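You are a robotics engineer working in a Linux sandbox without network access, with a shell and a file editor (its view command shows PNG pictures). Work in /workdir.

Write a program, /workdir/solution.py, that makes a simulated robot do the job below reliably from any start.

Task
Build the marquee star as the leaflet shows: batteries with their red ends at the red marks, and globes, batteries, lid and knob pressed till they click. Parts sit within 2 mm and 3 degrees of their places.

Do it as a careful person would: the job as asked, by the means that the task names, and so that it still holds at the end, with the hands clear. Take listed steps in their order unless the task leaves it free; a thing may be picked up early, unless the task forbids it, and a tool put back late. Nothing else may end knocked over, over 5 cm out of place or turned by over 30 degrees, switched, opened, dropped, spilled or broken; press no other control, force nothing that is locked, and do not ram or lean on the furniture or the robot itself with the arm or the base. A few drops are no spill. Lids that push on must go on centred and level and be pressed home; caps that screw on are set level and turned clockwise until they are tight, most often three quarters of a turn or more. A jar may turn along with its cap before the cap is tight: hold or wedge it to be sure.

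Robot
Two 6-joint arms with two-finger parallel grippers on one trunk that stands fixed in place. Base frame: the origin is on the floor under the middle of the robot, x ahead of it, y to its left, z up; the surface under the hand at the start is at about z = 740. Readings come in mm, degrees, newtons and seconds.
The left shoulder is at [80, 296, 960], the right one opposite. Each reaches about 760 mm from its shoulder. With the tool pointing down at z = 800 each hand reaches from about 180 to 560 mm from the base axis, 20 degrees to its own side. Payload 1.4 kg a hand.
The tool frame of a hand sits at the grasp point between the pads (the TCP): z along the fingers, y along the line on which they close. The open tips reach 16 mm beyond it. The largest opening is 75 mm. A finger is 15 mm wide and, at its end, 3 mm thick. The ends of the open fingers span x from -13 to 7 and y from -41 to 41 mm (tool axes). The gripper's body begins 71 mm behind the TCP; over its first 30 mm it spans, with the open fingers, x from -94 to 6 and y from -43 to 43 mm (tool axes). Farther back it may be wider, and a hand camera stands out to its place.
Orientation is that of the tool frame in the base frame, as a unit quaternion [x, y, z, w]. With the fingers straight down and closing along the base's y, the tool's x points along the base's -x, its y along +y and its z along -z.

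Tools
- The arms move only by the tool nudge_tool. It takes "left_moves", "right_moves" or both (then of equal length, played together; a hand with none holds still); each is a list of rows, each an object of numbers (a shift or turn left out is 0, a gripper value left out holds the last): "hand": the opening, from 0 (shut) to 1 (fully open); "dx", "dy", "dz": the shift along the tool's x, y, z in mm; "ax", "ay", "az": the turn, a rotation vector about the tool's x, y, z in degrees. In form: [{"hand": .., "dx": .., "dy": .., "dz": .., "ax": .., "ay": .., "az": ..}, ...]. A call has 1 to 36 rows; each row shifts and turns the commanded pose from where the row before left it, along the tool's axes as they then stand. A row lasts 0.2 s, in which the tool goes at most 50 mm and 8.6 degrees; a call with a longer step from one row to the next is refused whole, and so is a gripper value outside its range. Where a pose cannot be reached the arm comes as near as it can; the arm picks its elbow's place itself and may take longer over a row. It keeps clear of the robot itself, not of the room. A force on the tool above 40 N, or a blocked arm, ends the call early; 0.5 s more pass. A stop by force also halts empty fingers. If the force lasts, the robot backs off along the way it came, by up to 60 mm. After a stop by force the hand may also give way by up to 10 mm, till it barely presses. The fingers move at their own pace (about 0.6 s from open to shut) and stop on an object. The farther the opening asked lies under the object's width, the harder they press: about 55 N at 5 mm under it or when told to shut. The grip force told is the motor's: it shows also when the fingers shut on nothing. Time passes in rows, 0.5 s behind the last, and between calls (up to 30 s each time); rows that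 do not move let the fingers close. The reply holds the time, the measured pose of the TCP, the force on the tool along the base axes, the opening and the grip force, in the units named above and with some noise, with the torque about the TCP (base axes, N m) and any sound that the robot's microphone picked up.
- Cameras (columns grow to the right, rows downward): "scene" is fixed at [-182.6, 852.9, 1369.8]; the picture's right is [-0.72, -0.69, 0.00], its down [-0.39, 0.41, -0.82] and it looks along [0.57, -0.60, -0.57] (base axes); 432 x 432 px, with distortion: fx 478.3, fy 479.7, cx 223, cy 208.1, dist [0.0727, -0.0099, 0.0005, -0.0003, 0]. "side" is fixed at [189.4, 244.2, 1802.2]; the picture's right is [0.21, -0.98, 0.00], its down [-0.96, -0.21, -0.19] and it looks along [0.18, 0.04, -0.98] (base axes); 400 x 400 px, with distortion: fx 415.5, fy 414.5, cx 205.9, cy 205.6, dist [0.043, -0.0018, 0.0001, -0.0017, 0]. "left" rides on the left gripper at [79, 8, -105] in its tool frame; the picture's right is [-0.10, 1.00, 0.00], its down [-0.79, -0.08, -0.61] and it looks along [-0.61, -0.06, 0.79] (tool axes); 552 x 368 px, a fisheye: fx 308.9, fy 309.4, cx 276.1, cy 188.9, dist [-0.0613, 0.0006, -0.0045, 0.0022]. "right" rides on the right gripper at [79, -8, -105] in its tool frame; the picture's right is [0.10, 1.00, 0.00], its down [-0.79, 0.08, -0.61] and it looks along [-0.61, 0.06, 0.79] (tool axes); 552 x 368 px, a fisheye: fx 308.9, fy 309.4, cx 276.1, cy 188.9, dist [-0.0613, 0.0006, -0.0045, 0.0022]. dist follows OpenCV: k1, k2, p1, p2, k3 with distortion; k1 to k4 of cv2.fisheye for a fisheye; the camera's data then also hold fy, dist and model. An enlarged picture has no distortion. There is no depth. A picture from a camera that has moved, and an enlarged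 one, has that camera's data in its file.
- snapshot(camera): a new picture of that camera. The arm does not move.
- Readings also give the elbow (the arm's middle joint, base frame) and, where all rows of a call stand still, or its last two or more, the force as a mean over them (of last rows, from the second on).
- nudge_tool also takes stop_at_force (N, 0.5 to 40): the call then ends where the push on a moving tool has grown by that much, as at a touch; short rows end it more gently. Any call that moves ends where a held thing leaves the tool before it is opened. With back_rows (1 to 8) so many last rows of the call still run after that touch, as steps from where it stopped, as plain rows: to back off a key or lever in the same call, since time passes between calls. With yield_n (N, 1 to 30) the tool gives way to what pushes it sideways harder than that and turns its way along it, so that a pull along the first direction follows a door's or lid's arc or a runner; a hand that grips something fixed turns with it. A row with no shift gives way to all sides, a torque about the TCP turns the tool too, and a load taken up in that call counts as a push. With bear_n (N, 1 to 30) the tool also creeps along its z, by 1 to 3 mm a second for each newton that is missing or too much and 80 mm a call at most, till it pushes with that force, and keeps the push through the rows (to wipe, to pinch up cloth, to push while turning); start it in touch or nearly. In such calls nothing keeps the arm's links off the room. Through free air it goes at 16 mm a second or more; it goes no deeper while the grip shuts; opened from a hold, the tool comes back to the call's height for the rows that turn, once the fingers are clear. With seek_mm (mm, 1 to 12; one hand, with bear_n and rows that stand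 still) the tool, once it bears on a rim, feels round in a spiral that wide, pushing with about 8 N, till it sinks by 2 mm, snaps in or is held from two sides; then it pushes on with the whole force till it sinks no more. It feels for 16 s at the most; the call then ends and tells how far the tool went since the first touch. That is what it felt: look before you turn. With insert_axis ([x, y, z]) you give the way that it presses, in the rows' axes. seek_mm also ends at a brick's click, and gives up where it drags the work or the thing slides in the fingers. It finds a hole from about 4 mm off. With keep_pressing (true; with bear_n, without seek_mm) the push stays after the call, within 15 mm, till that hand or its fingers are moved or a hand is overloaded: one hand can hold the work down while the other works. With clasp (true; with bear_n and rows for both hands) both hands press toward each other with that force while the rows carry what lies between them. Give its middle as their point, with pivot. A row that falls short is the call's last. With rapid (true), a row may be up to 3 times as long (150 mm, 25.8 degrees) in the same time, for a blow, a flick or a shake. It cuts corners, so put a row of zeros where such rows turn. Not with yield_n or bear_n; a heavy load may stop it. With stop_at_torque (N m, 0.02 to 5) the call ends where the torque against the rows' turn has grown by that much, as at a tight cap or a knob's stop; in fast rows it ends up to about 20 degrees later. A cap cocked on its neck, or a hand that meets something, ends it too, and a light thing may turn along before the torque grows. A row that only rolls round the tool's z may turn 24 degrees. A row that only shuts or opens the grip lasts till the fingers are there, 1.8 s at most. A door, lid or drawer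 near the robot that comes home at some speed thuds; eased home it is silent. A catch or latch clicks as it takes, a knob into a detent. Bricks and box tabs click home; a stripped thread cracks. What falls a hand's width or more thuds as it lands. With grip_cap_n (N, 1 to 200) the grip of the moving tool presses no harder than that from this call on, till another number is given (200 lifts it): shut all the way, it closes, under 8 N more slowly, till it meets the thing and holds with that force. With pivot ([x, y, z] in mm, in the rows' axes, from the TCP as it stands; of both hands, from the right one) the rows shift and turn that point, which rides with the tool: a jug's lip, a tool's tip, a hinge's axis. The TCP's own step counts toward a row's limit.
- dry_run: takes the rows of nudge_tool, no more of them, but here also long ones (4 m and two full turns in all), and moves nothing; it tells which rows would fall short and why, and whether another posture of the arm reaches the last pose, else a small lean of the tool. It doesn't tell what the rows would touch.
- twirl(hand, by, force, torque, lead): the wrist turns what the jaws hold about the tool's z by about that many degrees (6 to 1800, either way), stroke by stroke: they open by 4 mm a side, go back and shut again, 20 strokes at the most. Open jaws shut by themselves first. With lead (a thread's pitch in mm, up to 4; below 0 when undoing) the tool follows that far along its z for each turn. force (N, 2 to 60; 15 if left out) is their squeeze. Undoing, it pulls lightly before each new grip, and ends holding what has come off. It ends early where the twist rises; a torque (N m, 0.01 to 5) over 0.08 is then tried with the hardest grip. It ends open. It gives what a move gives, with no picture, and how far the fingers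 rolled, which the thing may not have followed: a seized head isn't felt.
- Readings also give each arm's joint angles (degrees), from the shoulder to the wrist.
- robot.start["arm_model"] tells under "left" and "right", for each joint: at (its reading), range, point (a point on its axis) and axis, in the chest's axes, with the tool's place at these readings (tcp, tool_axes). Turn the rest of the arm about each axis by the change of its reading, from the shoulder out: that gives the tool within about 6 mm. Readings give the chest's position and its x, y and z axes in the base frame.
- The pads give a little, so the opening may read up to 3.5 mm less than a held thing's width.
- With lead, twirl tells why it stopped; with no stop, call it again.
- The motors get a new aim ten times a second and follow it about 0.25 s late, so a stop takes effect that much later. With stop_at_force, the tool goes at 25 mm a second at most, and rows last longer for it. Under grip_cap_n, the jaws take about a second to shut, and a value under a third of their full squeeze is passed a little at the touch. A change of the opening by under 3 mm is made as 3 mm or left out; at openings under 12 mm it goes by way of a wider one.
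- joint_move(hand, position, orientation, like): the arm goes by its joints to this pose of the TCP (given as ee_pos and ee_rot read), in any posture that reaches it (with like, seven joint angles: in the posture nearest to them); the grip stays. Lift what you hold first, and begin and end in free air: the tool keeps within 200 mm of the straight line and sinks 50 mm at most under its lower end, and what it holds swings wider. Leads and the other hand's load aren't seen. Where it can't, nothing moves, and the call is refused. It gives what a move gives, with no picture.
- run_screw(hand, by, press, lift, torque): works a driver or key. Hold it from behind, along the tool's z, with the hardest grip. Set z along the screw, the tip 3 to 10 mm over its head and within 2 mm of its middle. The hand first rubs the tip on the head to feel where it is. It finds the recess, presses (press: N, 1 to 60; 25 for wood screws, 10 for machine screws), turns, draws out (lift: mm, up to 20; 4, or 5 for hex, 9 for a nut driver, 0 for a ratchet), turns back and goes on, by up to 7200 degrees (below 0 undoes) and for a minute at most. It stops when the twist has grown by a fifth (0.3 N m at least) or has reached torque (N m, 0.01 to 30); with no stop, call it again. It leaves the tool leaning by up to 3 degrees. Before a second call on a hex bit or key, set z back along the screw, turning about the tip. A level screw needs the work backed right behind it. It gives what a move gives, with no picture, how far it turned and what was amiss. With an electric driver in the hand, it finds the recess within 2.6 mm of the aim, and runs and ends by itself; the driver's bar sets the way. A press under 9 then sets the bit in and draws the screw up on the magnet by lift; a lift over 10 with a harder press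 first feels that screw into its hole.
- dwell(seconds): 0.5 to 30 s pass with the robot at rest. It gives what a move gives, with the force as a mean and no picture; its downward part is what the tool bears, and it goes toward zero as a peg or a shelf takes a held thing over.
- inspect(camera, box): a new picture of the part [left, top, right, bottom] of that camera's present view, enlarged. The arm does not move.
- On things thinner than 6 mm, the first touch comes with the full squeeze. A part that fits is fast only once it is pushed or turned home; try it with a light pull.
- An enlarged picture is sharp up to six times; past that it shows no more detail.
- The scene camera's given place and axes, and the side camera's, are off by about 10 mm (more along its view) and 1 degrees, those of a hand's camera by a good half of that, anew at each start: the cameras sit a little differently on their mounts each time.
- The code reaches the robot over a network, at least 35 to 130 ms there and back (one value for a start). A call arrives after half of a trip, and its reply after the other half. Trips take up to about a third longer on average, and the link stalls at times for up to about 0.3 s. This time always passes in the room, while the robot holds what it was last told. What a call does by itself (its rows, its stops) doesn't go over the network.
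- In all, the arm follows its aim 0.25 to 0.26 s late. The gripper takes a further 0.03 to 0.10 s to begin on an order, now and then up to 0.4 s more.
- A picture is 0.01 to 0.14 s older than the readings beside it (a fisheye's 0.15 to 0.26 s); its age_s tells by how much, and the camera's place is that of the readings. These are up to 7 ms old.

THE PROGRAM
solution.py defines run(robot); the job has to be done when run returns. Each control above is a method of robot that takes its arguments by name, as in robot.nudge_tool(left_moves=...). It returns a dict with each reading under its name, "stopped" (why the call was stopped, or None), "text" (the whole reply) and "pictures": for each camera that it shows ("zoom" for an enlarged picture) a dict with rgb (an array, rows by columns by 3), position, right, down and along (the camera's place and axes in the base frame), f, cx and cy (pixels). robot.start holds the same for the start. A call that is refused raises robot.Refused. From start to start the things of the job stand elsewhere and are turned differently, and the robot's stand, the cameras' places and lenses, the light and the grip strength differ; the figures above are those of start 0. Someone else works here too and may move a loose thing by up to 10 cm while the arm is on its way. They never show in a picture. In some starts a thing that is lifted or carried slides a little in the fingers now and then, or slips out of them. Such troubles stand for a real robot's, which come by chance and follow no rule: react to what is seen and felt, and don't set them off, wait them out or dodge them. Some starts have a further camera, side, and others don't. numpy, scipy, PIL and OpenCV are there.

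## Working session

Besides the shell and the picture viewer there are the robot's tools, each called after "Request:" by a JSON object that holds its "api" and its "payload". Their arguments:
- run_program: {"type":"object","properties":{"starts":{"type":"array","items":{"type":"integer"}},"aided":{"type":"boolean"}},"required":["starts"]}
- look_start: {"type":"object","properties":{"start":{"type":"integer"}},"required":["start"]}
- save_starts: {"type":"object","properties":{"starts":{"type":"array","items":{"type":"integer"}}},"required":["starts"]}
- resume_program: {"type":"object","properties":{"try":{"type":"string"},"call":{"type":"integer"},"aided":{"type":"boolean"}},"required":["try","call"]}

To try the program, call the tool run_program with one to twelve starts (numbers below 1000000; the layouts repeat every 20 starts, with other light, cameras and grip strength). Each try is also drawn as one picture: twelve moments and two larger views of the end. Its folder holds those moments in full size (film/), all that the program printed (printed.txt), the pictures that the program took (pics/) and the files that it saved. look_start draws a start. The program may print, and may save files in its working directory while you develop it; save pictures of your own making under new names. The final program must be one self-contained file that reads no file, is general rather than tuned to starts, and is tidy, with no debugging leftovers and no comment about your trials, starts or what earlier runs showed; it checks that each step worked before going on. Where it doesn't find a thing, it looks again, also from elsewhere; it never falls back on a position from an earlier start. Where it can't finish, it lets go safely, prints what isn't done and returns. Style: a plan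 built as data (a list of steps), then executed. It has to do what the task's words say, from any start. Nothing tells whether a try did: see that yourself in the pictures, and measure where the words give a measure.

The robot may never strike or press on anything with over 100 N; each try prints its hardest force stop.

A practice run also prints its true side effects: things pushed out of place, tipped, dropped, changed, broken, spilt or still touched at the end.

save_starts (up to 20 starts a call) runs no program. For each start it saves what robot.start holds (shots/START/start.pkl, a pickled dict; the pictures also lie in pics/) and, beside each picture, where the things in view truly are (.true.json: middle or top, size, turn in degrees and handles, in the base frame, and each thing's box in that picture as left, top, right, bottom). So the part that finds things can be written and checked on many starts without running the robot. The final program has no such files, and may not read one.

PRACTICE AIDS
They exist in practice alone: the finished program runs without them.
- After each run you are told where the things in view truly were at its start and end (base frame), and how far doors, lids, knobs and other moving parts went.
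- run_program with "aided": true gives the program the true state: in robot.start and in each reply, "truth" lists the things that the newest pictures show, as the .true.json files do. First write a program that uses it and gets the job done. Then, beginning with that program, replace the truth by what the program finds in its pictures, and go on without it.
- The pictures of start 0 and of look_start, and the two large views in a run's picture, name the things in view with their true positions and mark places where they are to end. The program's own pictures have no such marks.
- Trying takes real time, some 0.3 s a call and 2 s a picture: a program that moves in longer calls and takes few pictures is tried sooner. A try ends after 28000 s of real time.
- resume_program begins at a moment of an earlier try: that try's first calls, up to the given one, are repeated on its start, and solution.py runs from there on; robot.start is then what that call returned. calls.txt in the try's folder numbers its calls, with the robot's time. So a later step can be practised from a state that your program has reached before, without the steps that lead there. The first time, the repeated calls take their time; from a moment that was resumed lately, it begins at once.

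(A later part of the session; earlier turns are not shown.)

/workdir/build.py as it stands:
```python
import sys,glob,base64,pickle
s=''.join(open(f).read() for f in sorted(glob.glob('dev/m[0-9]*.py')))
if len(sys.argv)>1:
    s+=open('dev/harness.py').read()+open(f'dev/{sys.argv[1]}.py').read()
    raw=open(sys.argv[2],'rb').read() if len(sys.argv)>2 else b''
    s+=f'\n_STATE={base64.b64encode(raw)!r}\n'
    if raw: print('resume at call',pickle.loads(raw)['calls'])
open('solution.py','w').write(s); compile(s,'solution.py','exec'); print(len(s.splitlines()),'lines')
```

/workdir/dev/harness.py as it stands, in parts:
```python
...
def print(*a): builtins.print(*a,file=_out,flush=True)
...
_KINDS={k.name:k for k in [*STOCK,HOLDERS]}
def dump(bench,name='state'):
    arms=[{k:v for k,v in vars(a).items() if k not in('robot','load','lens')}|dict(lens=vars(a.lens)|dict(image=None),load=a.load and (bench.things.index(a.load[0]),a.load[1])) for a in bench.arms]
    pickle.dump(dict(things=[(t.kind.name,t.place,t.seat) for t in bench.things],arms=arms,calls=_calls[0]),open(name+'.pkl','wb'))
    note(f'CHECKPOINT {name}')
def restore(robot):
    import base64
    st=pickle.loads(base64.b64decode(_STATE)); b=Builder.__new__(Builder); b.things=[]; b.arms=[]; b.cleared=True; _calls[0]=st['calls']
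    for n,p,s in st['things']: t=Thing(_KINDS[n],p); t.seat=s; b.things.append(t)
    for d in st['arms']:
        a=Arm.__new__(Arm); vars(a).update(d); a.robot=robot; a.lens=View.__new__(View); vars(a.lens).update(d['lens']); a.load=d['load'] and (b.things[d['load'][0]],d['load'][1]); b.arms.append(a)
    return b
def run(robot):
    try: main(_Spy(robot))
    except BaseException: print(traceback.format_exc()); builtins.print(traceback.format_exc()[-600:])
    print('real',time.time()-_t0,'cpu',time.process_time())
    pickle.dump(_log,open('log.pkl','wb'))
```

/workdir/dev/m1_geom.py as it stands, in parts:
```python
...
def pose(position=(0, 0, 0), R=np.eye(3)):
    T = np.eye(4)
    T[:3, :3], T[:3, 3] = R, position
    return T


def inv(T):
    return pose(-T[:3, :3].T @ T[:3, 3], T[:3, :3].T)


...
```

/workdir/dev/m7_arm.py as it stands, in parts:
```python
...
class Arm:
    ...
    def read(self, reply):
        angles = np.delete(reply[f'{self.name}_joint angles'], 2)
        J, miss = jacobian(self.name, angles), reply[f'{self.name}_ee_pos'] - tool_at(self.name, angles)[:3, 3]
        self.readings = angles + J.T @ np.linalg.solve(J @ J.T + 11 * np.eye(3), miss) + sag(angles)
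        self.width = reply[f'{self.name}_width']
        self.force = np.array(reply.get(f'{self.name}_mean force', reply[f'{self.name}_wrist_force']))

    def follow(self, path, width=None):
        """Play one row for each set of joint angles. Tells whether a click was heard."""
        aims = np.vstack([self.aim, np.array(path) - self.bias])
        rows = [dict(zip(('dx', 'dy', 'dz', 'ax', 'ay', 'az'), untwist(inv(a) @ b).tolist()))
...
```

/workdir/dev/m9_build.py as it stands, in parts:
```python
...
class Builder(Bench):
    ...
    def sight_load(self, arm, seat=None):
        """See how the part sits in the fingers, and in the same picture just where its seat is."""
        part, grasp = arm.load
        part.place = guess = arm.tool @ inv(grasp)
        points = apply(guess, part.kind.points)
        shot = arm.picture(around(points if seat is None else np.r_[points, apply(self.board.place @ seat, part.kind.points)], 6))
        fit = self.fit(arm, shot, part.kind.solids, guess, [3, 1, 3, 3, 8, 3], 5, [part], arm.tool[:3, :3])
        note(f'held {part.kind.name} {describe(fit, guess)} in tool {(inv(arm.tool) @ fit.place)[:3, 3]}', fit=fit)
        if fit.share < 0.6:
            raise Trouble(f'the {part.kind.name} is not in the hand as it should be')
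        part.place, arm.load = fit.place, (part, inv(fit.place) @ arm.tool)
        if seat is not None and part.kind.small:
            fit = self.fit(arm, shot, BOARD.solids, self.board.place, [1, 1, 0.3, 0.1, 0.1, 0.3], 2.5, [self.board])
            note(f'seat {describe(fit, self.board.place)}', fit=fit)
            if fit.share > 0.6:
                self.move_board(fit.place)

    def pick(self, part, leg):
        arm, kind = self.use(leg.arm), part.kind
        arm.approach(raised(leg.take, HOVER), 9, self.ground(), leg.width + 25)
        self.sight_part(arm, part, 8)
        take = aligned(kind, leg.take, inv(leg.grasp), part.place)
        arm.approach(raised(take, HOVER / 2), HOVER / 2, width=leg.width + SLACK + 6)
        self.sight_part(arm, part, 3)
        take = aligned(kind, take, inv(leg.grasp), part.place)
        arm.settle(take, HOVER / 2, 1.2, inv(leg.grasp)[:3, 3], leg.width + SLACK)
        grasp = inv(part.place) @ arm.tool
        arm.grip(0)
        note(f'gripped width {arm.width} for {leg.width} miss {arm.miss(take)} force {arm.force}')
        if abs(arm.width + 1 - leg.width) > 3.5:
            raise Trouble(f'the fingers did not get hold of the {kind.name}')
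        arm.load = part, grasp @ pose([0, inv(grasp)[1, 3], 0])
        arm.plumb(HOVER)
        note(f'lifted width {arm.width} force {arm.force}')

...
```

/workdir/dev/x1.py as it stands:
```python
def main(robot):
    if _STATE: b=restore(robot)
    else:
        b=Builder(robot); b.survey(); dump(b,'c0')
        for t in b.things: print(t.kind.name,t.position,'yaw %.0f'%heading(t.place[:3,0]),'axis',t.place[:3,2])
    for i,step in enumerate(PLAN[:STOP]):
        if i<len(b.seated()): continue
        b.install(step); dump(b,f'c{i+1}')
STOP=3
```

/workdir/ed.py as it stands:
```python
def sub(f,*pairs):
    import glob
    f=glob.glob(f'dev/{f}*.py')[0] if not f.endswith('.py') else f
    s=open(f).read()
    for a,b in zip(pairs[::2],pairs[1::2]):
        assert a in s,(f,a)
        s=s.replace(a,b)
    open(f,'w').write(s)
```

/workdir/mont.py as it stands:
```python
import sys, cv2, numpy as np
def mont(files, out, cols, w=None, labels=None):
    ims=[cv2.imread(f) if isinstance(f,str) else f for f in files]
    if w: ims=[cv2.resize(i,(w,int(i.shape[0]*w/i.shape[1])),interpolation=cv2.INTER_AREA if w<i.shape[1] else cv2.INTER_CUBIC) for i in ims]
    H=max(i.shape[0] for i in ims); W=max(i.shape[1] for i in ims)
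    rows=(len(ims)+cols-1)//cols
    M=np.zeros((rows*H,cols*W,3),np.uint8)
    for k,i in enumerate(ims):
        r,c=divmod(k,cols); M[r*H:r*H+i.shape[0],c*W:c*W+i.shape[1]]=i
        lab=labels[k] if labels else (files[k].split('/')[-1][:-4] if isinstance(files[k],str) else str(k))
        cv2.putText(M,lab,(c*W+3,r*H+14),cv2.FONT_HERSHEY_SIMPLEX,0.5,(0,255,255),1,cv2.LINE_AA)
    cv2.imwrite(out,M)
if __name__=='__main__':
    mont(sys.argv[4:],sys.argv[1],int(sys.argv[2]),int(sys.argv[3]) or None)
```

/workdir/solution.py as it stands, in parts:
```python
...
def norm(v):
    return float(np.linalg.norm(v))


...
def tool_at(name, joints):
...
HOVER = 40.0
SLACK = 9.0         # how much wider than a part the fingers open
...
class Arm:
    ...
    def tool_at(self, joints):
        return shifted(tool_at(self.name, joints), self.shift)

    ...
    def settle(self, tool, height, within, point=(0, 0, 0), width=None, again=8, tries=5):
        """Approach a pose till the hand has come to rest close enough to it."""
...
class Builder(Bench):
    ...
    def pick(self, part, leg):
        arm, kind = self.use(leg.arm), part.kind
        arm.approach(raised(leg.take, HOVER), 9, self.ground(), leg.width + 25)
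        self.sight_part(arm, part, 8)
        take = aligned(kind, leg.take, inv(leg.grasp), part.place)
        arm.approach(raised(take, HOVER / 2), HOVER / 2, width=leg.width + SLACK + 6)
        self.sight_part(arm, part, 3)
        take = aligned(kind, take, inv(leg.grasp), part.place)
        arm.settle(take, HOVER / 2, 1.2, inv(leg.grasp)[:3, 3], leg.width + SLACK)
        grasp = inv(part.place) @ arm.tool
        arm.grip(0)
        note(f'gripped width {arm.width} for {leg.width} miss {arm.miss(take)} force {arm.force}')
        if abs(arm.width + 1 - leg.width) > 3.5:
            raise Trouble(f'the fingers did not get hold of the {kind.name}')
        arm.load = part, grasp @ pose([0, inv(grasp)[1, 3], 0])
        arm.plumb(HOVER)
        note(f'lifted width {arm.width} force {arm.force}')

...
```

Request:
{"api": "run_program", "payload": {"starts": [0,3,5,16]}}

```text
start 0: the program ran to its end; ended at 198 s after 98 calls; force stops 0; side effects: ms rim is still touched; picture: runs/013_start0/film.png
truly, at the start (base frame, mm): star backboard middle [445.0, 291.0, 751.0], turned -96.0 degrees; glitter liner middle [444.0, 577.0, 775.0], turned -83.0 degrees; star rim middle [445.0, 577.0, 759.0], turned -83.0 degrees; white globe middle [502.0, 121.0, 758.0], turned 145.0 degrees; pink globe middle [514.0, 41.0, 758.0], turned -167.0 degrees; white globe middle [557.0, -65.0, 758.0], turned -52.0 degrees; white globe middle [472.0, 50.0, 761.0], turned -89.0 degrees; pink globe middle [454.0, -2.0, 758.0], turned 62.0 degrees; battery middle [333.0, 72.0, 760.0], turned -89.0 degrees; battery middle [377.0, 73.0, 760.0], turned -89.0 degrees; battery middle [421.0, 74.0, 760.0], turned -89.0 degrees; battery lid middle [356.0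, -42.0, 755.0], turned -89.0 degrees; dimmer knob middle [408.0, -34.0, 754.0], turned -69.0 degrees; globe tray middle [433.0, 14.0, 749.0], turned -89.0 degrees; star tray middle [439.0, 577.0, 753.0], turned -83.0 degrees; marquee leaflet middle [713.0, 282.0, 873.0], turned -92.0 degrees
truly, at the end (base frame, mm): star backboard middle [445.0, 291.0, 751.0], turned -96.0 degrees; glitter liner middle [480.0, 287.0, 760.0], turned -96.0 degrees; star rim middle [475.0, 297.0, 798.0], turned -24.0 degrees; white globe middle [502.0, 121.0, 758.0], turned 145.0 degrees; pink globe middle [514.0, 41.0, 758.0], turned -167.0 degrees; white globe middle [557.0, -65.0, 758.0], turned -52.0 degrees; white globe middle [472.0, 50.0, 761.0], turned -89.0 degrees; pink globe middle [454.0, -2.0, 758.0], turned 62.0 degrees; battery middle [333.0, 72.0, 760.0], turned -89.0 degrees; battery middle [377.0, 73.0, 760.0], turned -89.0 degrees; battery middle [421.0, 74.0, 760.0], turned -89.0 degrees; battery lid middle [356.0, -42.0, 755.0], turned -89.0 degrees; dimmer knob middle [408.0, -34.0, 754.0], turned -69.0 degrees; marquee leaflet middle [713.0, 282.0, 873.0], turned -92.0 degrees; globe tray middle [433.0, 14.0, 749.0], turned -89.0 degrees; star tray middle [439.0, 577.0, 753.0], turned -83.0 degrees
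olution.py", line 1538, in run
    try: main(_Spy(robot))
         ~~~~^^^^^^^^^^^^^
  File "solution.py", line 1549, in main
    b.install(step); dump(b,f'c{i+1}')
    ~~~~~~~~~^^^^^^
  File "solution.py", line 1466, in install
    return self.insert(leg, step)
           ~~~~~~~~~~~^^^^^^^^^^^
  File "solution.py", line 1419, in insert
    self.sight_load(arm, step.seat)
    ~~~~~~~~~~~~~~~^^^^^^^^^^^^^^^^
  File "solution.py", line 1358, in sight_load
    raise Trouble(f'the {part.kind.name} is not in the hand as it should be')
<run_path>.Trouble: the rim is not in the hand as it should be

start 3: the program ran to its end; ended at 251 s after 120 calls; force stops 0; side effects: ms rim is still touched; picture: runs/013_start3/film.png
truly, at the start (base frame, mm): star backboard middle [468.0, 95.0, 751.0], turned -90.0 degrees; glitter liner middle [477.0, 374.0, 781.0], turned -77.0 degrees; star rim middle [489.0, 380.0, 759.0], turned -124.0 degrees; white globe middle [608.0, -108.0, 758.0], turned 151.0 degrees; pink globe middle [589.0, -163.0, 758.0], turned 88.0 degrees; white globe middle [565.0, -358.0, 753.0], turned -13.0 degrees; white globe middle [553.0, -105.0, 758.0], turned 138.0 degrees; pink globe middle [528.0, -205.0, 758.0], turned -132.0 degrees; battery middle [396.0, -135.0, 760.0], turned -90.0 degrees; battery middle [440.0, -135.0, 760.0], turned -90.0 degrees; battery middle [484.0, -135.0, 760.0], turned -90.0 degrees; battery lid middle [404.0, -233.0, 755.0], turned 14.0 degrees; dimmer knob middle [472.0, -222.0, 754.0], turned 98.0 degrees; globe tray middle [495.0, -195.0, 749.0], turned -90.0 degrees; star tray middle [474.0, 374.0, 753.0], turned -82.0 degrees; marquee leaflet middle [757.0, 88.0, 873.0], turned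 -89.0 degrees
truly, at the end (base frame, mm): star backboard middle [468.0, 95.0, 751.0], turned -90.0 degrees; glitter liner middle [486.0, 100.0, 760.0], turned 54.0 degrees; star rim middle [497.0, 86.0, 799.0], turned -162.0 degrees; white globe middle [608.0, -108.0, 758.0], turned 151.0 degrees; pink globe middle [589.0, -163.0, 758.0], turned 88.0 degrees; white globe middle [565.0, -358.0, 753.0], turned -13.0 degrees; white globe middle [553.0, -105.0, 758.0], turned 138.0 degrees; pink globe middle [528.0, -205.0, 758.0], turned -132.0 degrees; battery middle [396.0, -135.0, 760.0], turned -90.0 degrees; battery middle [440.0, -135.0, 760.0], turned -90.0 degrees; battery middle [484.0, -135.0, 760.0], turned -90.0 degrees; battery lid middle [404.0, -233.0, 755.0], turned 14.0 degrees; dimmer knob middle [472.0, -222.0, 754.0], turned 98.0 degrees; star tray middle [474.0, 374.0, 753.0], turned -82.0 degrees; marquee leaflet middle [757.0, 88.0, 873.0], turned -89.0 degrees; globe tray middle [495.0, -195.0, 749.0], turned -90.0 degrees
olution.py", line 1538, in run
    try: main(_Spy(robot))
         ~~~~^^^^^^^^^^^^^
  File "solution.py", line 1549, in main
    b.install(step); dump(b,f'c{i+1}')
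    ~~~~~~~~~^^^^^^
  File "solution.py", line 1466, in install
    return self.insert(leg, step)
           ~~~~~~~~~~~^^^^^^^^^^^
  File "solution.py", line 1419, in insert
    self.sight_load(arm, step.seat)
    ~~~~~~~~~~~~~~~^^^^^^^^^^^^^^^^
  File "solution.py", line 1358, in sight_load
    raise Trouble(f'the {part.kind.name} is not in the hand as it should be')
<run_path>.Trouble: the rim is not in the hand as it should be

start 5: the program ran to its end; ended at 304 s after 150 calls; force stops 0; side effects: ms rim is still touched; picture: runs/013_start5/film.png
truly, at the start (base frame, mm): star backboard middle [353.0, 127.0, 751.0], turned -89.0 degrees; glitter liner middle [380.0, 448.0, 775.0], turned -87.0 degrees; star rim middle [381.0, 448.0, 759.0], turned -87.0 degrees; white globe middle [482.0, -61.0, 759.0], turned -147.0 degrees; pink globe middle [561.0, -174.0, 752.0], turned 2.0 degrees; white globe middle [512.0, -393.0, 752.0], turned 83.0 degrees; white globe middle [404.0, -137.0, 758.0], turned -161.0 degrees; pink globe middle [446.0, -203.0, 758.0], turned 99.0 degrees; battery middle [296.0, -85.0, 760.0], turned -90.0 degrees; battery middle [340.0, -85.0, 760.0], turned -90.0 degrees; battery middle [384.0, -85.0, 760.0], turned -90.0 degrees; battery lid middle [317.0, -200.0, 755.0], turned -90.0 degrees; dimmer knob middle [381.0, -243.0, 754.0], turned -116.0 degrees; globe tray middle [395.0, -145.0, 749.0], turned -90.0 degrees; marquee leaflet middle [693.0, 136.0, 873.0], turned -98.0 degrees; star tray middle [376.0, 447.0, 753.0], turned -87.0 degrees
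truly, at the end (base frame, mm): star backboard middle [353.0, 127.0, 751.0], turned -89.0 degrees; glitter liner middle [382.0, 119.0, 760.0], turned -161.0 degrees; star rim middle [381.0, 120.0, 798.0], turned -161.0 degrees; white globe middle [482.0, -61.0, 759.0], turned -147.0 degrees; pink globe middle [561.0, -174.0, 752.0], turned 2.0 degrees; white globe middle [512.0, -393.0, 752.0], turned 83.0 degrees; white globe middle [404.0, -137.0, 758.0], turned -161.0 degrees; pink globe middle [446.0, -203.0, 758.0], turned 99.0 degrees; battery middle [296.0, -85.0, 760.0], turned -90.0 degrees; battery middle [340.0, -85.0, 760.0], turned -90.0 degrees; battery middle [384.0, -85.0, 760.0], turned -90.0 degrees; battery lid middle [317.0, -200.0, 755.0], turned -90.0 degrees; dimmer knob middle [381.0, -243.0, 754.0], turned -116.0 degrees; marquee leaflet middle [693.0, 136.0, 873.0], turned -98.0 degrees; star tray middle [376.0, 447.0, 753.0], turned -87.0 degrees; globe tray middle [395.0, -145.0, 749.0], turned -90.0 degrees
olution.py", line 1538, in run
    try: main(_Spy(robot))
         ~~~~^^^^^^^^^^^^^
  File "solution.py", line 1549, in main
    b.install(step); dump(b,f'c{i+1}')
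    ~~~~~~~~~^^^^^^
  File "solution.py", line 1466, in install
    return self.insert(leg, step)
           ~~~~~~~~~~~^^^^^^^^^^^
  File "solution.py", line 1419, in insert
    self.sight_load(arm, step.seat)
    ~~~~~~~~~~~~~~~^^^^^^^^^^^^^^^^
  File "solution.py", line 1358, in sight_load
    raise Trouble(f'the {part.kind.name} is not in the hand as it should be')
<run_path>.Trouble: the rim is not in the hand as it should be

start 16: the program ran to its end; ended at 243 s after 109 calls; force stops 0; side effects: ms rim is still touched; picture: runs/013_start16/film.png
truly, at the start (base frame, mm): star backboard middle [296.0, 168.0, 751.0], turned -91.0 degrees; glitter liner middle [333.0, 464.0, 775.0], turned -98.0 degrees; star rim middle [333.0, 464.0, 759.0], turned -98.0 degrees; white globe middle [403.0, -19.0, 758.0], turned 83.0 degrees; pink globe middle [451.0, -126.0, 759.0], turned -118.0 degrees; white globe middle [404.0, -228.0, 758.0], turned 86.0 degrees; white globe middle [374.0, -73.0, 761.0], turned -98.0 degrees; pink globe middle [374.0, -114.0, 758.0], turned 98.0 degrees; battery middle [240.0, -28.0, 760.0], turned -98.0 degrees; battery middle [284.0, -35.0, 760.0], turned -98.0 degrees; battery middle [327.0, -41.0, 760.0], turned -98.0 degrees; battery lid middle [271.0, -144.0, 755.0], turned 57.0 degrees; dimmer knob middle [316.0, -216.0, 754.0], turned 85.0 degrees; globe tray middle [329.0, -102.0, 749.0], turned -98.0 degrees; marquee leaflet middle [637.0, 173.0, 873.0], turned -90.0 degrees; star tray middle [328.0, 465.0, 753.0], turned -98.0 degrees
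truly, at the end (base frame, mm): star backboard middle [296.0, 168.0, 751.0], turned -91.0 degrees; glitter liner middle [325.0, 159.0, 760.0], turned -163.0 degrees; star rim middle [332.0, 168.0, 798.0], turned -91.0 degrees; white globe middle [403.0, -19.0, 758.0], turned 83.0 degrees; pink globe middle [451.0, -126.0, 759.0], turned -118.0 degrees; white globe middle [404.0, -228.0, 758.0], turned 86.0 degrees; white globe middle [374.0, -73.0, 761.0], turned -98.0 degrees; pink globe middle [374.0, -114.0, 758.0], turned 98.0 degrees; battery middle [240.0, -28.0, 760.0], turned -98.0 degrees; battery middle [284.0, -35.0, 760.0], turned -98.0 degrees; battery middle [327.0, -41.0, 760.0], turned -98.0 degrees; battery lid middle [271.0, -144.0, 755.0], turned 57.0 degrees; dimmer knob middle [316.0, -216.0, 754.0], turned 85.0 degrees; globe tray middle [329.0, -102.0, 749.0], turned -98.0 degrees; marquee leaflet middle [637.0, 173.0, 873.0], turned -90.0 degrees; folded teal t-shirt middle [530.0, -455.0, 771.0], turned -89.0 degrees
olution.py", line 1538, in run
    try: main(_Spy(robot))
         ~~~~^^^^^^^^^^^^^
  File "solution.py", line 1549, in main
    b.install(step); dump(b,f'c{i+1}')
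    ~~~~~~~~~^^^^^^
  File "solution.py", line 1466, in install
    return self.insert(leg, step)
           ~~~~~~~~~~~^^^^^^^^^^^
  File "solution.py", line 1419, in insert
    self.sight_load(arm, step.seat)
    ~~~~~~~~~~~~~~~^^^^^^^^^^^^^^^^
  File "solution.py", line 1358, in sight_load
    raise Trouble(f'the {part.kind.name} is not in the hand as it should be')
<run_path>.Trouble: the rim is not in the hand as it should be
```

```bash
cd /workdir; for s in 0 3; do echo == $s; sed -n '/CHECKPOINT c0/,$p' runs/013_start$s/out.txt | cut -c1-170 | grep -v "^ *File\|^    [a-z~]"; done
```

```text
== 0
  62  121.0 CHECKPOINT c0
backboard [471.82 289.65 740.  ] yaw -96 axis [0. 0. 1.]
leaflet [618.56 286.69 740.  ] yaw -92 axis [ 0. -0.  1.]
tray [438.58 578.75 740.  ] yaw 97 axis [0. 0. 1.]
liner [437.35 586.48 759.85] yaw 61 axis [-0.    0.02  1.  ]
rim [434.38 580.07 742.96] yaw 61 axis [0. 0. 1.]
battery [378.3   73.92 755.58] yaw -88 axis [0. 0. 1.]
battery [422.59  75.83 756.27] yaw -88 axis [-0.  0.  1.]
pink globe [458.72  -0.83 755.2 ] yaw -26 axis [ 0.9  -0.44  0.06]
pink globe [514.18  47.74 756.81] yaw 104 axis [-0.24  0.97  0.03]
white globe [480.59  39.92 748.22] yaw 99 axis [ 0.13 -0.78 -0.62]
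white globe [501.95 129.77 759.38] yaw -126 axis [ 0.59  0.8  -0.04]
white globe [555.78 -62.99 756.48] yaw 37 axis [-0.8  -0.59 -0.05]
knob [409.79 -33.24 742.14] yaw -4 axis [0. 0. 1.]
tray [431.14  12.55 740.  ] yaw 91 axis [0. 0. 1.]
battery [331.6   70.64 761.71] yaw -88 axis [-0.    0.03  1.  ]
lid [355.35 -43.28 749.35] yaw 91 axis [ 0.02 -0.01  1.  ]
holders [431.14  12.55 740.  ] yaw -89 axis [0. 0. 1.]
  62  121.0 LEG glitter liner over the sockets: left cost 0.1 last True take [437.24 586.96 782.84] z [ 0.   -0.02 -1.  ] put [471.82 289.65 772.4 ] z [ 0.  0. -1.]
  64  132.6 board share 0.89 length 1342 off [ 0.61 -0.31 -0.27 -0.17 -0.09  0.01] [f039]
  66  137.1 sight liner share 0.79 length 555 off [-6.82 -1.24  6.04  1.74 -1.3   0.35] at [435.07 580.05 766.01] [f040]
  68  140.2 sight liner share 0.87 length 553 off [ 0.38  0.55  0.07 -0.04  0.01 -0.02] at [434.78 580.65 766.09] [f041]
  69  143.4    settle 0 [-0.86  0.76  1.08] turn 0.23
  70  145.2 gripped width 22.0 for 24 miss [-0.75  0.85  0.67] force [-0.2   0.22  1.19]
  71  147.8 lifted width 22.0 force [ 0.7 -0.5 -2.2]
  73  152.8 board share 0.63 length 1334 off [-0.21  0.07 -0.18 -0.07 -0.2  -0.02] [f042]
  74  152.8 held liner share 0.94 length 565 off [-0.37 -0.57  0.21 -0.06  0.11  0.12] in tool [-1.79 -0.04 23.85] [f043]
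  74  152.8 put changes by [ 1.54 -0.33 -0.67 -0.02  0.01 -0.07]
  75  156.2    settle 0 [ 0.72  0.47 -1.5 ] turn 0.39
  76  159.0    settle 1 [-0.28  0.19 -0.51] turn 0.17
  76  159.0 above miss [-0.28  0.19 15.49] force [-0.72  0.02  0.75]
  77  159.0 board share 0.88 length 793 off [-0.18 -0.04 -1.13 -0.36 -0.27  0.14] [f044]
  78  159.0 held liner share 0.93 length 576 off [ 0.01 -0.01 -0.03  0.02  0.03 -0.03] in tool [-1.79 -0.03 23.88] [f045]
  78  159.0 seen miss [  0.1   -0.4   16.41   0.25  -0.08 143.8 ]
  79  161.3 down click False miss [ 0.32 -0.02  0.06] force [-1.3  0.7  3.3]
  80  163.1 press 3: click False miss [ 0.13 -0.25 -0.33] force [ 3.2  -0.19  5.23] width 22.0
  81  164.9 press 6: click False miss [-0.44 -0.23 -1.06] force [-1.61 -0.62  8.22] width 22.0
  82  166.7 relaxed miss [0.21 0.52 0.34] force [0.81 0.   0.4 ]
  86  173.7 board share 0.93 length 888 off [-0.01  0.1  -0.4  -0.11 -0.19 -0.07] [f046]
  87  173.7 check liner share 1.00 length 589 off [-0.04 -0.13  0.33 -0.02 -0.02 -0.1 ] [f047]
  87  173.7 CHECKPOINT c1
  87  173.7 LEG rim round the liner: left cost 0.0 last True take [404.95 520.51 773.22] z [-0. -0. -1.] put [507.25 233.28 772.69] z [-0. -0. -1.]
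  89  178.9 sight rim share 0.87 length 625 off [-0.82  0.33  1.94  0.52 -0.47 -0.23] at [433.71 579.51 744.9 ] [f048]
  91  182.1 sight rim share 0.90 length 529 off [-0.24 -0.13 -0.31  0.06  0.04 -0.02] at [433.7  579.25 744.59] [f049]
  92  185.2    settle 0 [ 0.22  1.56 -1.  ] turn 0.12
  93  188.0    settle 1 [-0.81  0.39 -1.05] turn 0.26
  94  189.8 gripped width 1.9 for 3.6 miss [-0.72  0.35 -1.04] force [0.   0.52 2.07]
  95  192.4 lifted width 1.9 force [-0.2  0.3 -1. ]
  97  197.4 board share 0.66 length 1361 off [ 0.34  0.34 -0.32 -0.09 -0.35 -0.06] [f050]
  98  197.4 held rim share 0.03 length 690 off [ 1.08 -1.06  1.6  -0.51 -1.    0.09] in tool [-45.91   0.06  27.33] [f051]
Traceback (most recent call last):
<run_path>.Trouble: the rim is not in the hand as it should be

real 322.93982100486755 cpu 35.080392936
== 3
  81  168.3 CHECKPOINT c0
backboard [494.1   95.42 740.  ] yaw -90 axis [0. 0. 1.]
leaflet [666.11  88.2  740.  ] yaw -87 axis [0. 0. 1.]
tray [ 495.69 -192.03  740.  ] yaw 90 axis [0. 0. 1.]
tray [473.26 360.54 740.  ] yaw 98 axis [0. 0. 1.]
liner [468.13 372.75 770.71] yaw 67 axis [ 0. -0.  1.]
rim [480.82 387.91 743.57] yaw 20 axis [0. 0. 1.]
battery [ 397.84 -133.1   759.68] yaw -90 axis [ 0.   -0.01  1.  ]
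battery [ 486.16 -133.17  758.61] yaw -90 axis [-0. -0.  1.]
battery [ 441.96 -133.34  758.81] yaw -90 axis [-0.01 -0.01  1.  ]
lid [ 406.33 -231.71  744.75] yaw 14 axis [ 0. -0.  1.]
pink globe [ 523.86 -196.87  761.37] yaw 139 axis [-0.75  0.66  0.03]
pink globe [ 589.23 -157.97  760.45] yaw 177 axis [ 1.   -0.05 -0.04]
knob [ 475.62 -222.23  742.03] yaw 1 axis [0.   0.01 1.  ]
white globe [ 555.41 -103.97  761.92] yaw 50 axis [0.64 0.77 0.08]
white globe [ 606.21 -107.21  764.5 ] yaw 64 axis [0.43 0.89 0.12]
white globe [ 563.99 -360.12  756.97] yaw -21 axis [-0.82  0.32 -0.48]
holders [ 495.69 -192.03  740.  ] yaw -90 axis [0. 0. 1.]
shirt [ 692.32 -569.93  731.15] yaw 86 axis [ 0.08 -0.02  1.  ]
  81  168.3 LEG glitter liner over the sockets: left cost 0.0 last True take [468.2  372.64 793.71] z [-0.  0. -1.] put [494.1   95.42 772.4 ] z [ 0.  0. -1.]
  84  177.8 board share 0.97 length 1173 off [ 0.37  0.69 -1.47 -0.36 -0.16  0.04] [f045]
  86  184.0 sight liner share 0.96 length 643 off [ 1.02 -0.64 -0.46  0.15 -0.19 -0.36] at [469.12 373.43 770.25] [f046]
  88  187.1 sight liner share 0.94 length 630 off [ 0.3   0.45 -0.45  0.04 -0.06  0.13] at [468.82 373.9  769.8 ] [f047]
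  89  190.1    settle 0 [-0.4   0.14 -0.51] turn 0.31
  90  191.9 gripped width 22.1 for 24 miss [-0.18  0.37 -0.76] force [1.34 0.35 1.84]
  91  194.4 lifted width 22.1 force [-0.3  0.2 -1.3]
  93  202.2 board share 0.67 length 1159 off [ 0.55  0.15 -1.23 -0.29 -0.25 -0.08] [f048]
  94  202.2 held liner share 0.98 length 553 off [-0.39 -0.45 -0.27  0.01  0.16 -0.33] in tool [-0.88  0.02 22.76] [f049]
  94  202.2 put changes by [ 1.17 -1.21  1.46 -0.06  0.39 -0.09]
  95  205.4    settle 0 [-0.71  0.51  0.2 ] turn 0.28
  96  208.2    settle 1 [1.25 0.2  1.03] turn 0.32
  97  211.0    settle 2 [-0.96  0.8  -1.33] turn 0.48
  98  213.7    settle 3 [ 1.05 -1.26  0.02] turn 0.27
  99  216.5    settle 4 [-0.54 -0.42 -0.23] turn 0.09
  99  216.5 above miss [-0.54 -0.42 15.77] force [-0.29  0.64  0.43]
 100  216.5 board share 0.96 length 680 off [ 0.06 -0.16 -1.63 -0.46 -0.32  0.09] [f050]
 101  216.5 held liner share 0.98 length 548 off [-0.08 -0.   -0.08  0.07 -0.   -0.03] in tool [-0.93 -0.04 22.85] [f051]
 101  216.5 seen miss [  0.44  -0.47  16.08   0.19   0.18 -72.05]
 102  218.5 down click False miss [-0.51 -0.3   0.09] force [ 1.  -0.8  3. ]
 103  220.2 press 3: click False miss [-0.6   1.54 -0.89] force [ 1.33 -0.7   4.05] width 22.1
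 104  222.0 press 6: click False miss [-1.11  2.08 -2.3 ] force [-0.48 -0.08  8.07] width 22.1
 105  223.8 relaxed miss [-0.3   1.15  0.35] force [-0.69  0.36  0.21]
 109  230.7 board share 0.99 length 716 off [-0.21 -0.12 -1.59 -0.33 -0.19 -0.06] [f052]
 110  230.7 check liner share 0.98 length 662 off [ 0.72 -0.03  0.32 -0.07  0.12  0.03] [f053]
 110  230.7 CHECKPOINT c1
 110  230.7 LEG rim round the liner: left cost 0.0 last True take [438.09 438.94 773.54] z [-0. -0. -1.] put [492.63 161.26 771.2 ] z [-0.01 -0.   -1.  ]
 112  235.4 sight rim share 0.98 length 676 off [ 0.24  1.   -1.66  0.73  0.08 -0.21] at [480.7  388.93 741.91] [f054]
 114  238.5 sight rim share 0.94 length 755 off [ 0.14 -0.16 -0.02  0.15 -0.19 -0.  ] at [480.89 388.83 741.88] [f055]
 115  241.5    settle 0 [-0.22  0.   -1.22] turn 0.41
 116  243.3 gripped width 2.2 for 3.6 miss [-0.36 -0.29 -1.4 ] force [0.65 0.81 2.08]
 117  245.8 lifted width 2.2 force [-0.4 -0.6 -1.6]
 119  250.6 board share 0.72 length 918 off [-0.79  0.01 -1.79 -0.36 -0.18  0.03] [f056]
 120  250.6 held rim share 0.06 length 1048 off [-1.   -2.31  0.54 -1.6  -0.02  0.07] in tool [46.18 -0.21 28.23] [f057]
Traceback (most recent call last):
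<run_path>.Trouble: the rim is not in the hand as it should be

real 400.61487197875977 cpu 42.680523518
```

```bash
cd /workdir && python3 mont.py v/a.png 4 480 runs/013_start0/f04{2,3,6,7,9}.jpg runs/013_start0/f05{0,1}.jpg runs/013_start3/f057.jpg
```

```text
(no output)
```

View /workdir/v/a.png

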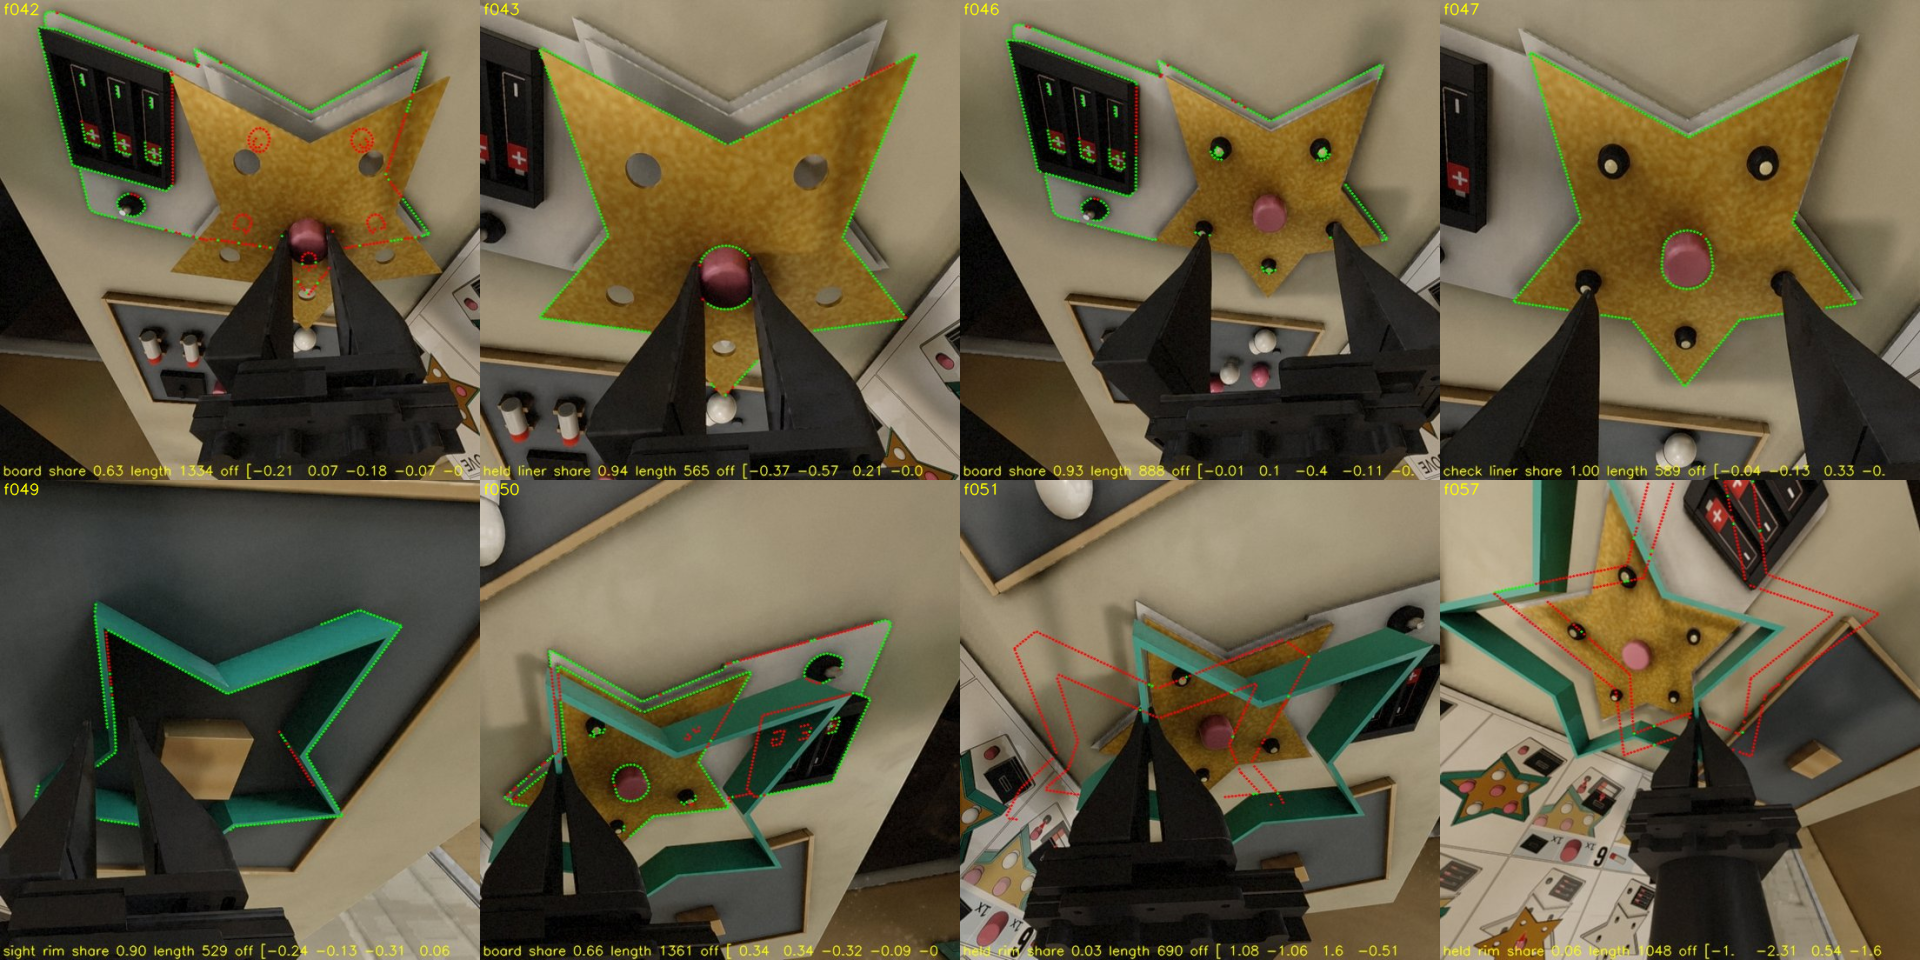

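```bash
cd /workdir && python3 - <<'E'
exec(open('ed.py').read())
sub('m9',"arm.load = part, grasp @ pose([0, inv(grasp)[1, 3], 0])","arm.load = part, grasp @ pose([0, (inv(grasp) @ leg.grasp)[1, 3], 0])",
"part.place = guess = arm.tool @ inv(grasp)","guess = part.place","""        part, grasp = arm.load
        part.place, arm.load = arm.tool @ inv(grasp), None
""","        arm.load = None\n")
sub('m7',"""reply[f'{self.name}_wrist_force']))
""","""reply[f'{self.name}_wrist_force']))
        if self.load:
            part, grasp = self.load
            part.place = self.tool @ inv(grasp)
""")
sub('dev/x1.py','STOP=3','STOP=4')
E
python3 build.py x1 runs/013_start0/c1.pkl; tail -3 runs/013_start0/calls.txt; sed -n 85,88p runs/013_start0/calls.txt
```

```text
resume at call 87
1554 lines
96 197.4 s nudge_tool
97 197.5 s inspect
98 197.8 s inspect
85 173.7 s nudge_tool
86 173.8 s inspect
87 174.0 s inspect
88 178.9 s nudge_tool
```

Request:
{"api": "resume_program", "payload": {"try": "013_start0", "call": 87}}

```text
start 0: the program ran to its end; ended at 195 s after 10 calls; force stops 0; side effects: ms rim is still touched; picture: runs/014_start0/film.png
truly, at the start (base frame, mm): star backboard middle [445.0, 291.0, 751.0], turned -96.0 degrees; glitter liner middle [444.0, 577.0, 775.0], turned -83.0 degrees; star rim middle [445.0, 577.0, 759.0], turned -83.0 degrees; white globe middle [502.0, 121.0, 758.0], turned 145.0 degrees; pink globe middle [514.0, 41.0, 758.0], turned -167.0 degrees; white globe middle [557.0, -65.0, 758.0], turned -52.0 degrees; white globe middle [472.0, 50.0, 761.0], turned -89.0 degrees; pink globe middle [454.0, -2.0, 758.0], turned 62.0 degrees; battery middle [333.0, 72.0, 760.0], turned -89.0 degrees; battery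 middle [377.0, 73.0, 760.0], turned -89.0 degrees; battery middle [421.0, 74.0, 760.0], turned -89.0 degrees; battery lid middle [356.0, -42.0, 755.0], turned -89.0 degrees; dimmer knob middle [408.0, -34.0, 754.0], turned -69.0 degrees; globe tray middle [433.0, 14.0, 749.0], turned -89.0 degrees; star tray middle [439.0, 577.0, 753.0], turned -83.0 degrees; marquee leaflet middle [713.0, 282.0, 873.0], turned -92.0 degrees
truly, at the end (base frame, mm): star backboard middle [445.0, 291.0, 751.0], turned -96.0 degrees; glitter liner middle [480.0, 287.0, 760.0], turned -96.0 degrees; star rim middle [476.0, 300.0, 799.0], turned -24.0 degrees; white globe middle [502.0, 121.0, 758.0], turned 145.0 degrees; pink globe middle [514.0, 41.0, 758.0], turned -167.0 degrees; white globe middle [557.0, -65.0, 758.0], turned -52.0 degrees; white globe middle [472.0, 50.0, 761.0], turned -89.0 degrees; pink globe middle [454.0, -2.0, 758.0], turned 62.0 degrees; battery middle [333.0, 72.0, 760.0], turned -89.0 degrees; battery middle [377.0, 73.0, 760.0], turned -89.0 degrees; battery middle [421.0, 74.0, 760.0], turned -89.0 degrees; battery lid middle [356.0, -42.0, 755.0], turned -89.0 degrees; dimmer knob middle [408.0, -34.0, 754.0], turned -69.0 degrees; marquee leaflet middle [713.0, 282.0, 873.0], turned -92.0 degrees; globe tray middle [433.0, 14.0, 749.0], turned -89.0 degrees; star tray middle [439.0, 577.0, 753.0], turned -83.0 degrees
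olution.py", line 1540, in run
    try: main(_Spy(robot))
         ~~~~^^^^^^^^^^^^^
  File "solution.py", line 1551, in main
    b.install(step); dump(b,f'c{i+1}')
    ~~~~~~~~~^^^^^^
  File "solution.py", line 1468, in install
    return self.insert(leg, step)
           ~~~~~~~~~~~^^^^^^^^^^^
  File "solution.py", line 1421, in insert
    self.sight_load(arm, step.seat)
    ~~~~~~~~~~~~~~~^^^^^^^^^^^^^^^^
  File "solution.py", line 1361, in sight_load
    raise Trouble(f'the {part.kind.name} is not in the hand as it should be')
<run_path>.Trouble: the rim is not in the hand as it should be
```

```bash
cd /workdir; cat > lg.sh <<'E'
#!/bin/bash
# lg.sh run [from-pattern] 
sed -n "/${2:-.}/,\$p" runs/$1/out.txt | cut -c1-${3:-150} | grep -v "^ *File\|^    [a-z~]\|^ *~"
E
chmod +x lg.sh; ./lg.sh 014_start0; python3 mont.py v/a.png 3 550 runs/014_start0/f00{2,3,4}.jpg
```

```text
  87    0.0 LEG rim round the liner: left cost 0.0 last True take [404.95 520.51 773.22] z [-0. -0. -1.] put [507.25 233.28 772.69] z [-0. -0. -1.]
  89  179.0 sight rim share 0.87 length 663 off [-0.78  0.48  1.96  0.61 -0.51 -0.18] at [433.6  579.62 744.92] [f001]
  91  182.1 sight rim share 0.90 length 574 off [ 0.03 -0.12 -0.11  0.    0.    0.01] at [433.72 579.59 744.81] [f002]
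  92  185.3    settle 0 [-0.84  0.42 -1.67] turn 0.46
  93  187.1 gripped width 2.3 for 3.6 miss [-1.26  0.68 -1.84] force [-0.73 -0.16  0.83]
  94  189.7 lifted width 2.3 force [-0.2  0.3 -1.2]
  96  194.5 board share 0.70 length 1294 off [ 0.55  0.5  -0.28 -0.05 -0.35 -0.04] [f003]
  97  194.5 held rim share 0.08 length 463 off [ 2.36  3.54 -2.37  3.07  0.43  4.17] in tool [-43.44 -62.18  30.69] [f004]
Traceback (most recent call last):
<run_path>.Trouble: the rim is not in the hand as it should be

real 225.9791705608368 cpu 1.387358017
```

View /workdir/v/a.png

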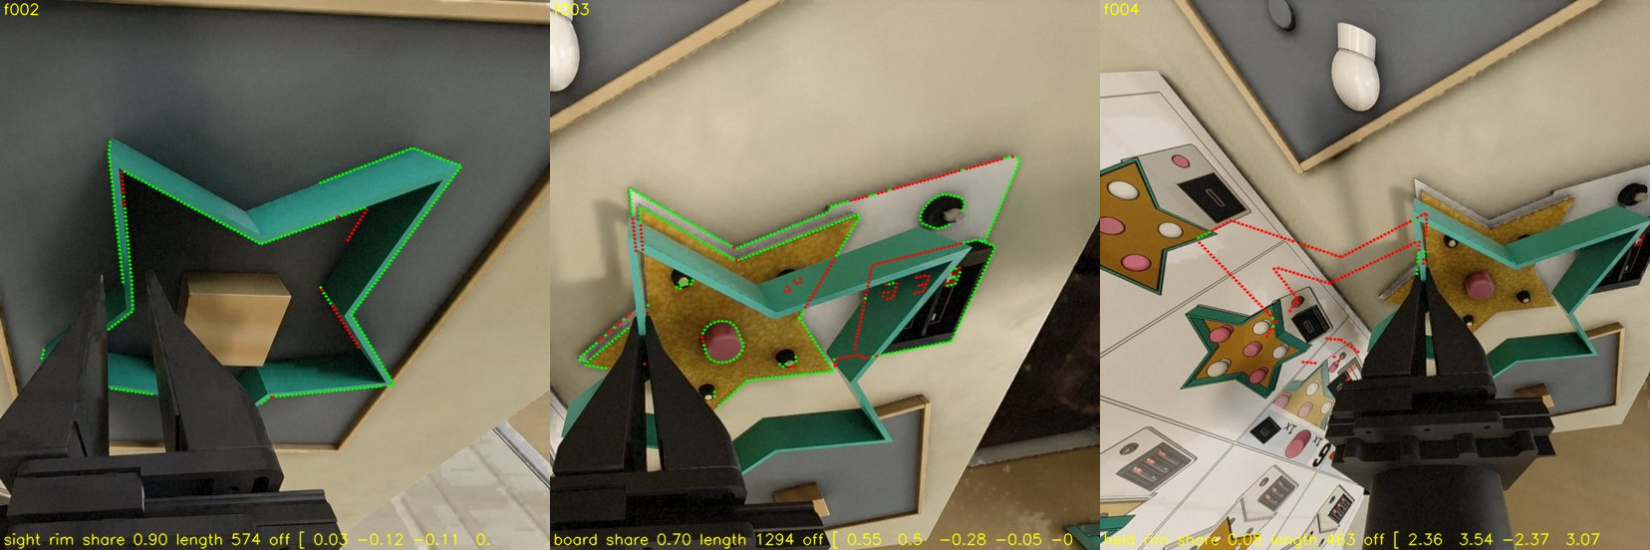

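```bash
cd /workdir && python3 - <<'E'
exec(open('ed.py').read())
sub('m9',"        grasp = inv(part.place) @ arm.tool\n","        grasp = inv(part.place) @ arm.tool @ pose([0, (inv(arm.tool) @ take)[1, 3], 0])\n",
"arm.load = part, grasp @ pose([0, (inv(grasp) @ leg.grasp)[1, 3], 0])","arm.load = part, grasp",
"arm.settle(take, HOVER / 2, 1.2, inv(leg.grasp)[:3, 3], leg.width + SLACK)","arm.settle(take, HOVER / 2, 1.2, (0, 0, 12), leg.width + SLACK)")
sub('dev/harness.py',"    st=pickle.loads(base64.b64decode(_STATE)); b=","""    sts=[pickle.loads(base64.b64decode(x)) for x in _STATE]; S=robot.start
    def off(st):
        if 'left_ee_pos' in S: return sum(norm(tool_at(d['name'],d['readings'])[:3,3]-S[d['name']+'_ee_pos']) for d in st['arms'])
        return min(norm((tool_at(d['name'],d['readings'])@d['told_mount'])[:3,3]-p['position']) for d in st['arms'] for p in S['pictures'].values())
    st=min(sts,key=off); print('restored, off',off(st)); b=""","def dump(bench,name='state'):\n","def dump(bench,name='state'):\n    bench.arms[0].robot.dwell(seconds=0.5)\n")
open('build.py','w').write('''import sys,glob,base64,pickle
s=''.join(open(f).read() for f in sorted(glob.glob('dev/m[0-9]*.py')))
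if len(sys.argv)>1:
    s+=open('dev/harness.py').read()+open(f'dev/{sys.argv[1]}.py').read()
    raws=[open(f'runs/{f}.pkl','rb').read() for f in sys.argv[2:]]
    s+=f'\\n_STATE={[base64.b64encode(raw) for raw in raws]!r}\\n'
    for f,raw in zip(sys.argv[2:],raws): print(f,'resume at call',pickle.loads(raw)['calls'])
open('solution.py','w').write(s); compile(s,'solution.py','exec'); print(len(s.splitlines()),'lines')
''')
sub('dev/harness.py',"builtins.print(traceback.format_exc()[-600:])","builtins.print(traceback.format_exc().strip().split('\\n')[-1])")
E
python3 build.py x1 013_start0/c1 013_start3/c1
```

```text
013_start0/c1 resume at call 87
013_start3/c1 resume at call 110
1559 lines
```

Request:
{"api": "resume_program", "payload": {"try": "013_start0", "call": 87}}

```text
start 0: the program ran to its end; ended at 243 s after 32 calls; force stops 0; side effects: ms right is still touched; picture: runs/015_start0/film.png
truly, at the start (base frame, mm): star backboard middle [445.0, 291.0, 751.0], turned -96.0 degrees; glitter liner middle [444.0, 577.0, 775.0], turned -83.0 degrees; star rim middle [445.0, 577.0, 759.0], turned -83.0 degrees; white globe middle [502.0, 121.0, 758.0], turned 145.0 degrees; pink globe middle [514.0, 41.0, 758.0], turned -167.0 degrees; white globe middle [557.0, -65.0, 758.0], turned -52.0 degrees; white globe middle [472.0, 50.0, 761.0], turned -89.0 degrees; pink globe middle [454.0, -2.0, 758.0], turned 62.0 degrees; battery middle [333.0, 72.0, 760.0], turned -89.0 degrees; battery middle [377.0, 73.0, 760.0], turned -89.0 degrees; battery middle [421.0, 74.0, 760.0], turned -89.0 degrees; battery lid middle [356.0, -42.0, 755.0], turned -89.0 degrees; dimmer knob middle [408.0, -34.0, 754.0], turned -69.0 degrees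; globe tray middle [433.0, 14.0, 749.0], turned -89.0 degrees; star tray middle [439.0, 577.0, 753.0], turned -83.0 degrees; marquee leaflet middle [713.0, 282.0, 873.0], turned -92.0 degrees
truly, at the end (base frame, mm): star backboard middle [444.0, 290.0, 751.0], turned -96.0 degrees; glitter liner middle [479.0, 286.0, 760.0], turned -96.0 degrees; star rim middle [473.0, 296.0, 758.0], turned -24.0 degrees; white globe middle [490.0, 74.0, 758.0], turned 138.0 degrees; pink globe middle [490.0, -8.0, 758.0], turned -174.0 degrees; white globe middle [507.0, -120.0, 758.0], turned -60.0 degrees; white globe middle [448.0, 9.0, 761.0], turned -100.0 degrees; pink globe middle [424.0, -36.0, 758.0], turned 56.0 degrees; battery middle [316.0, 58.0, 760.0], turned -100.0 degrees; battery middle [359.0, 50.0, 760.0], turned -100.0 degrees; battery middle [403.0, 42.0, 760.0], turned -100.0 degrees; battery lid middle [317.0, -59.0, 755.0], turned -100.0 degrees; dimmer knob middle [369.0, -62.0, 754.0], turned -81.0 degrees; globe tray middle [403.0, -19.0, 749.0], turned -100.0 degrees; folded teal t-shirt middle [640.0, -351.0, 750.0], turned -91.0 degrees; folded teal t-shirt middle [630.0, -355.0, 771.0], turned -89.0 degrees
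<run_path>.Trouble: the white globe is not where it was
```

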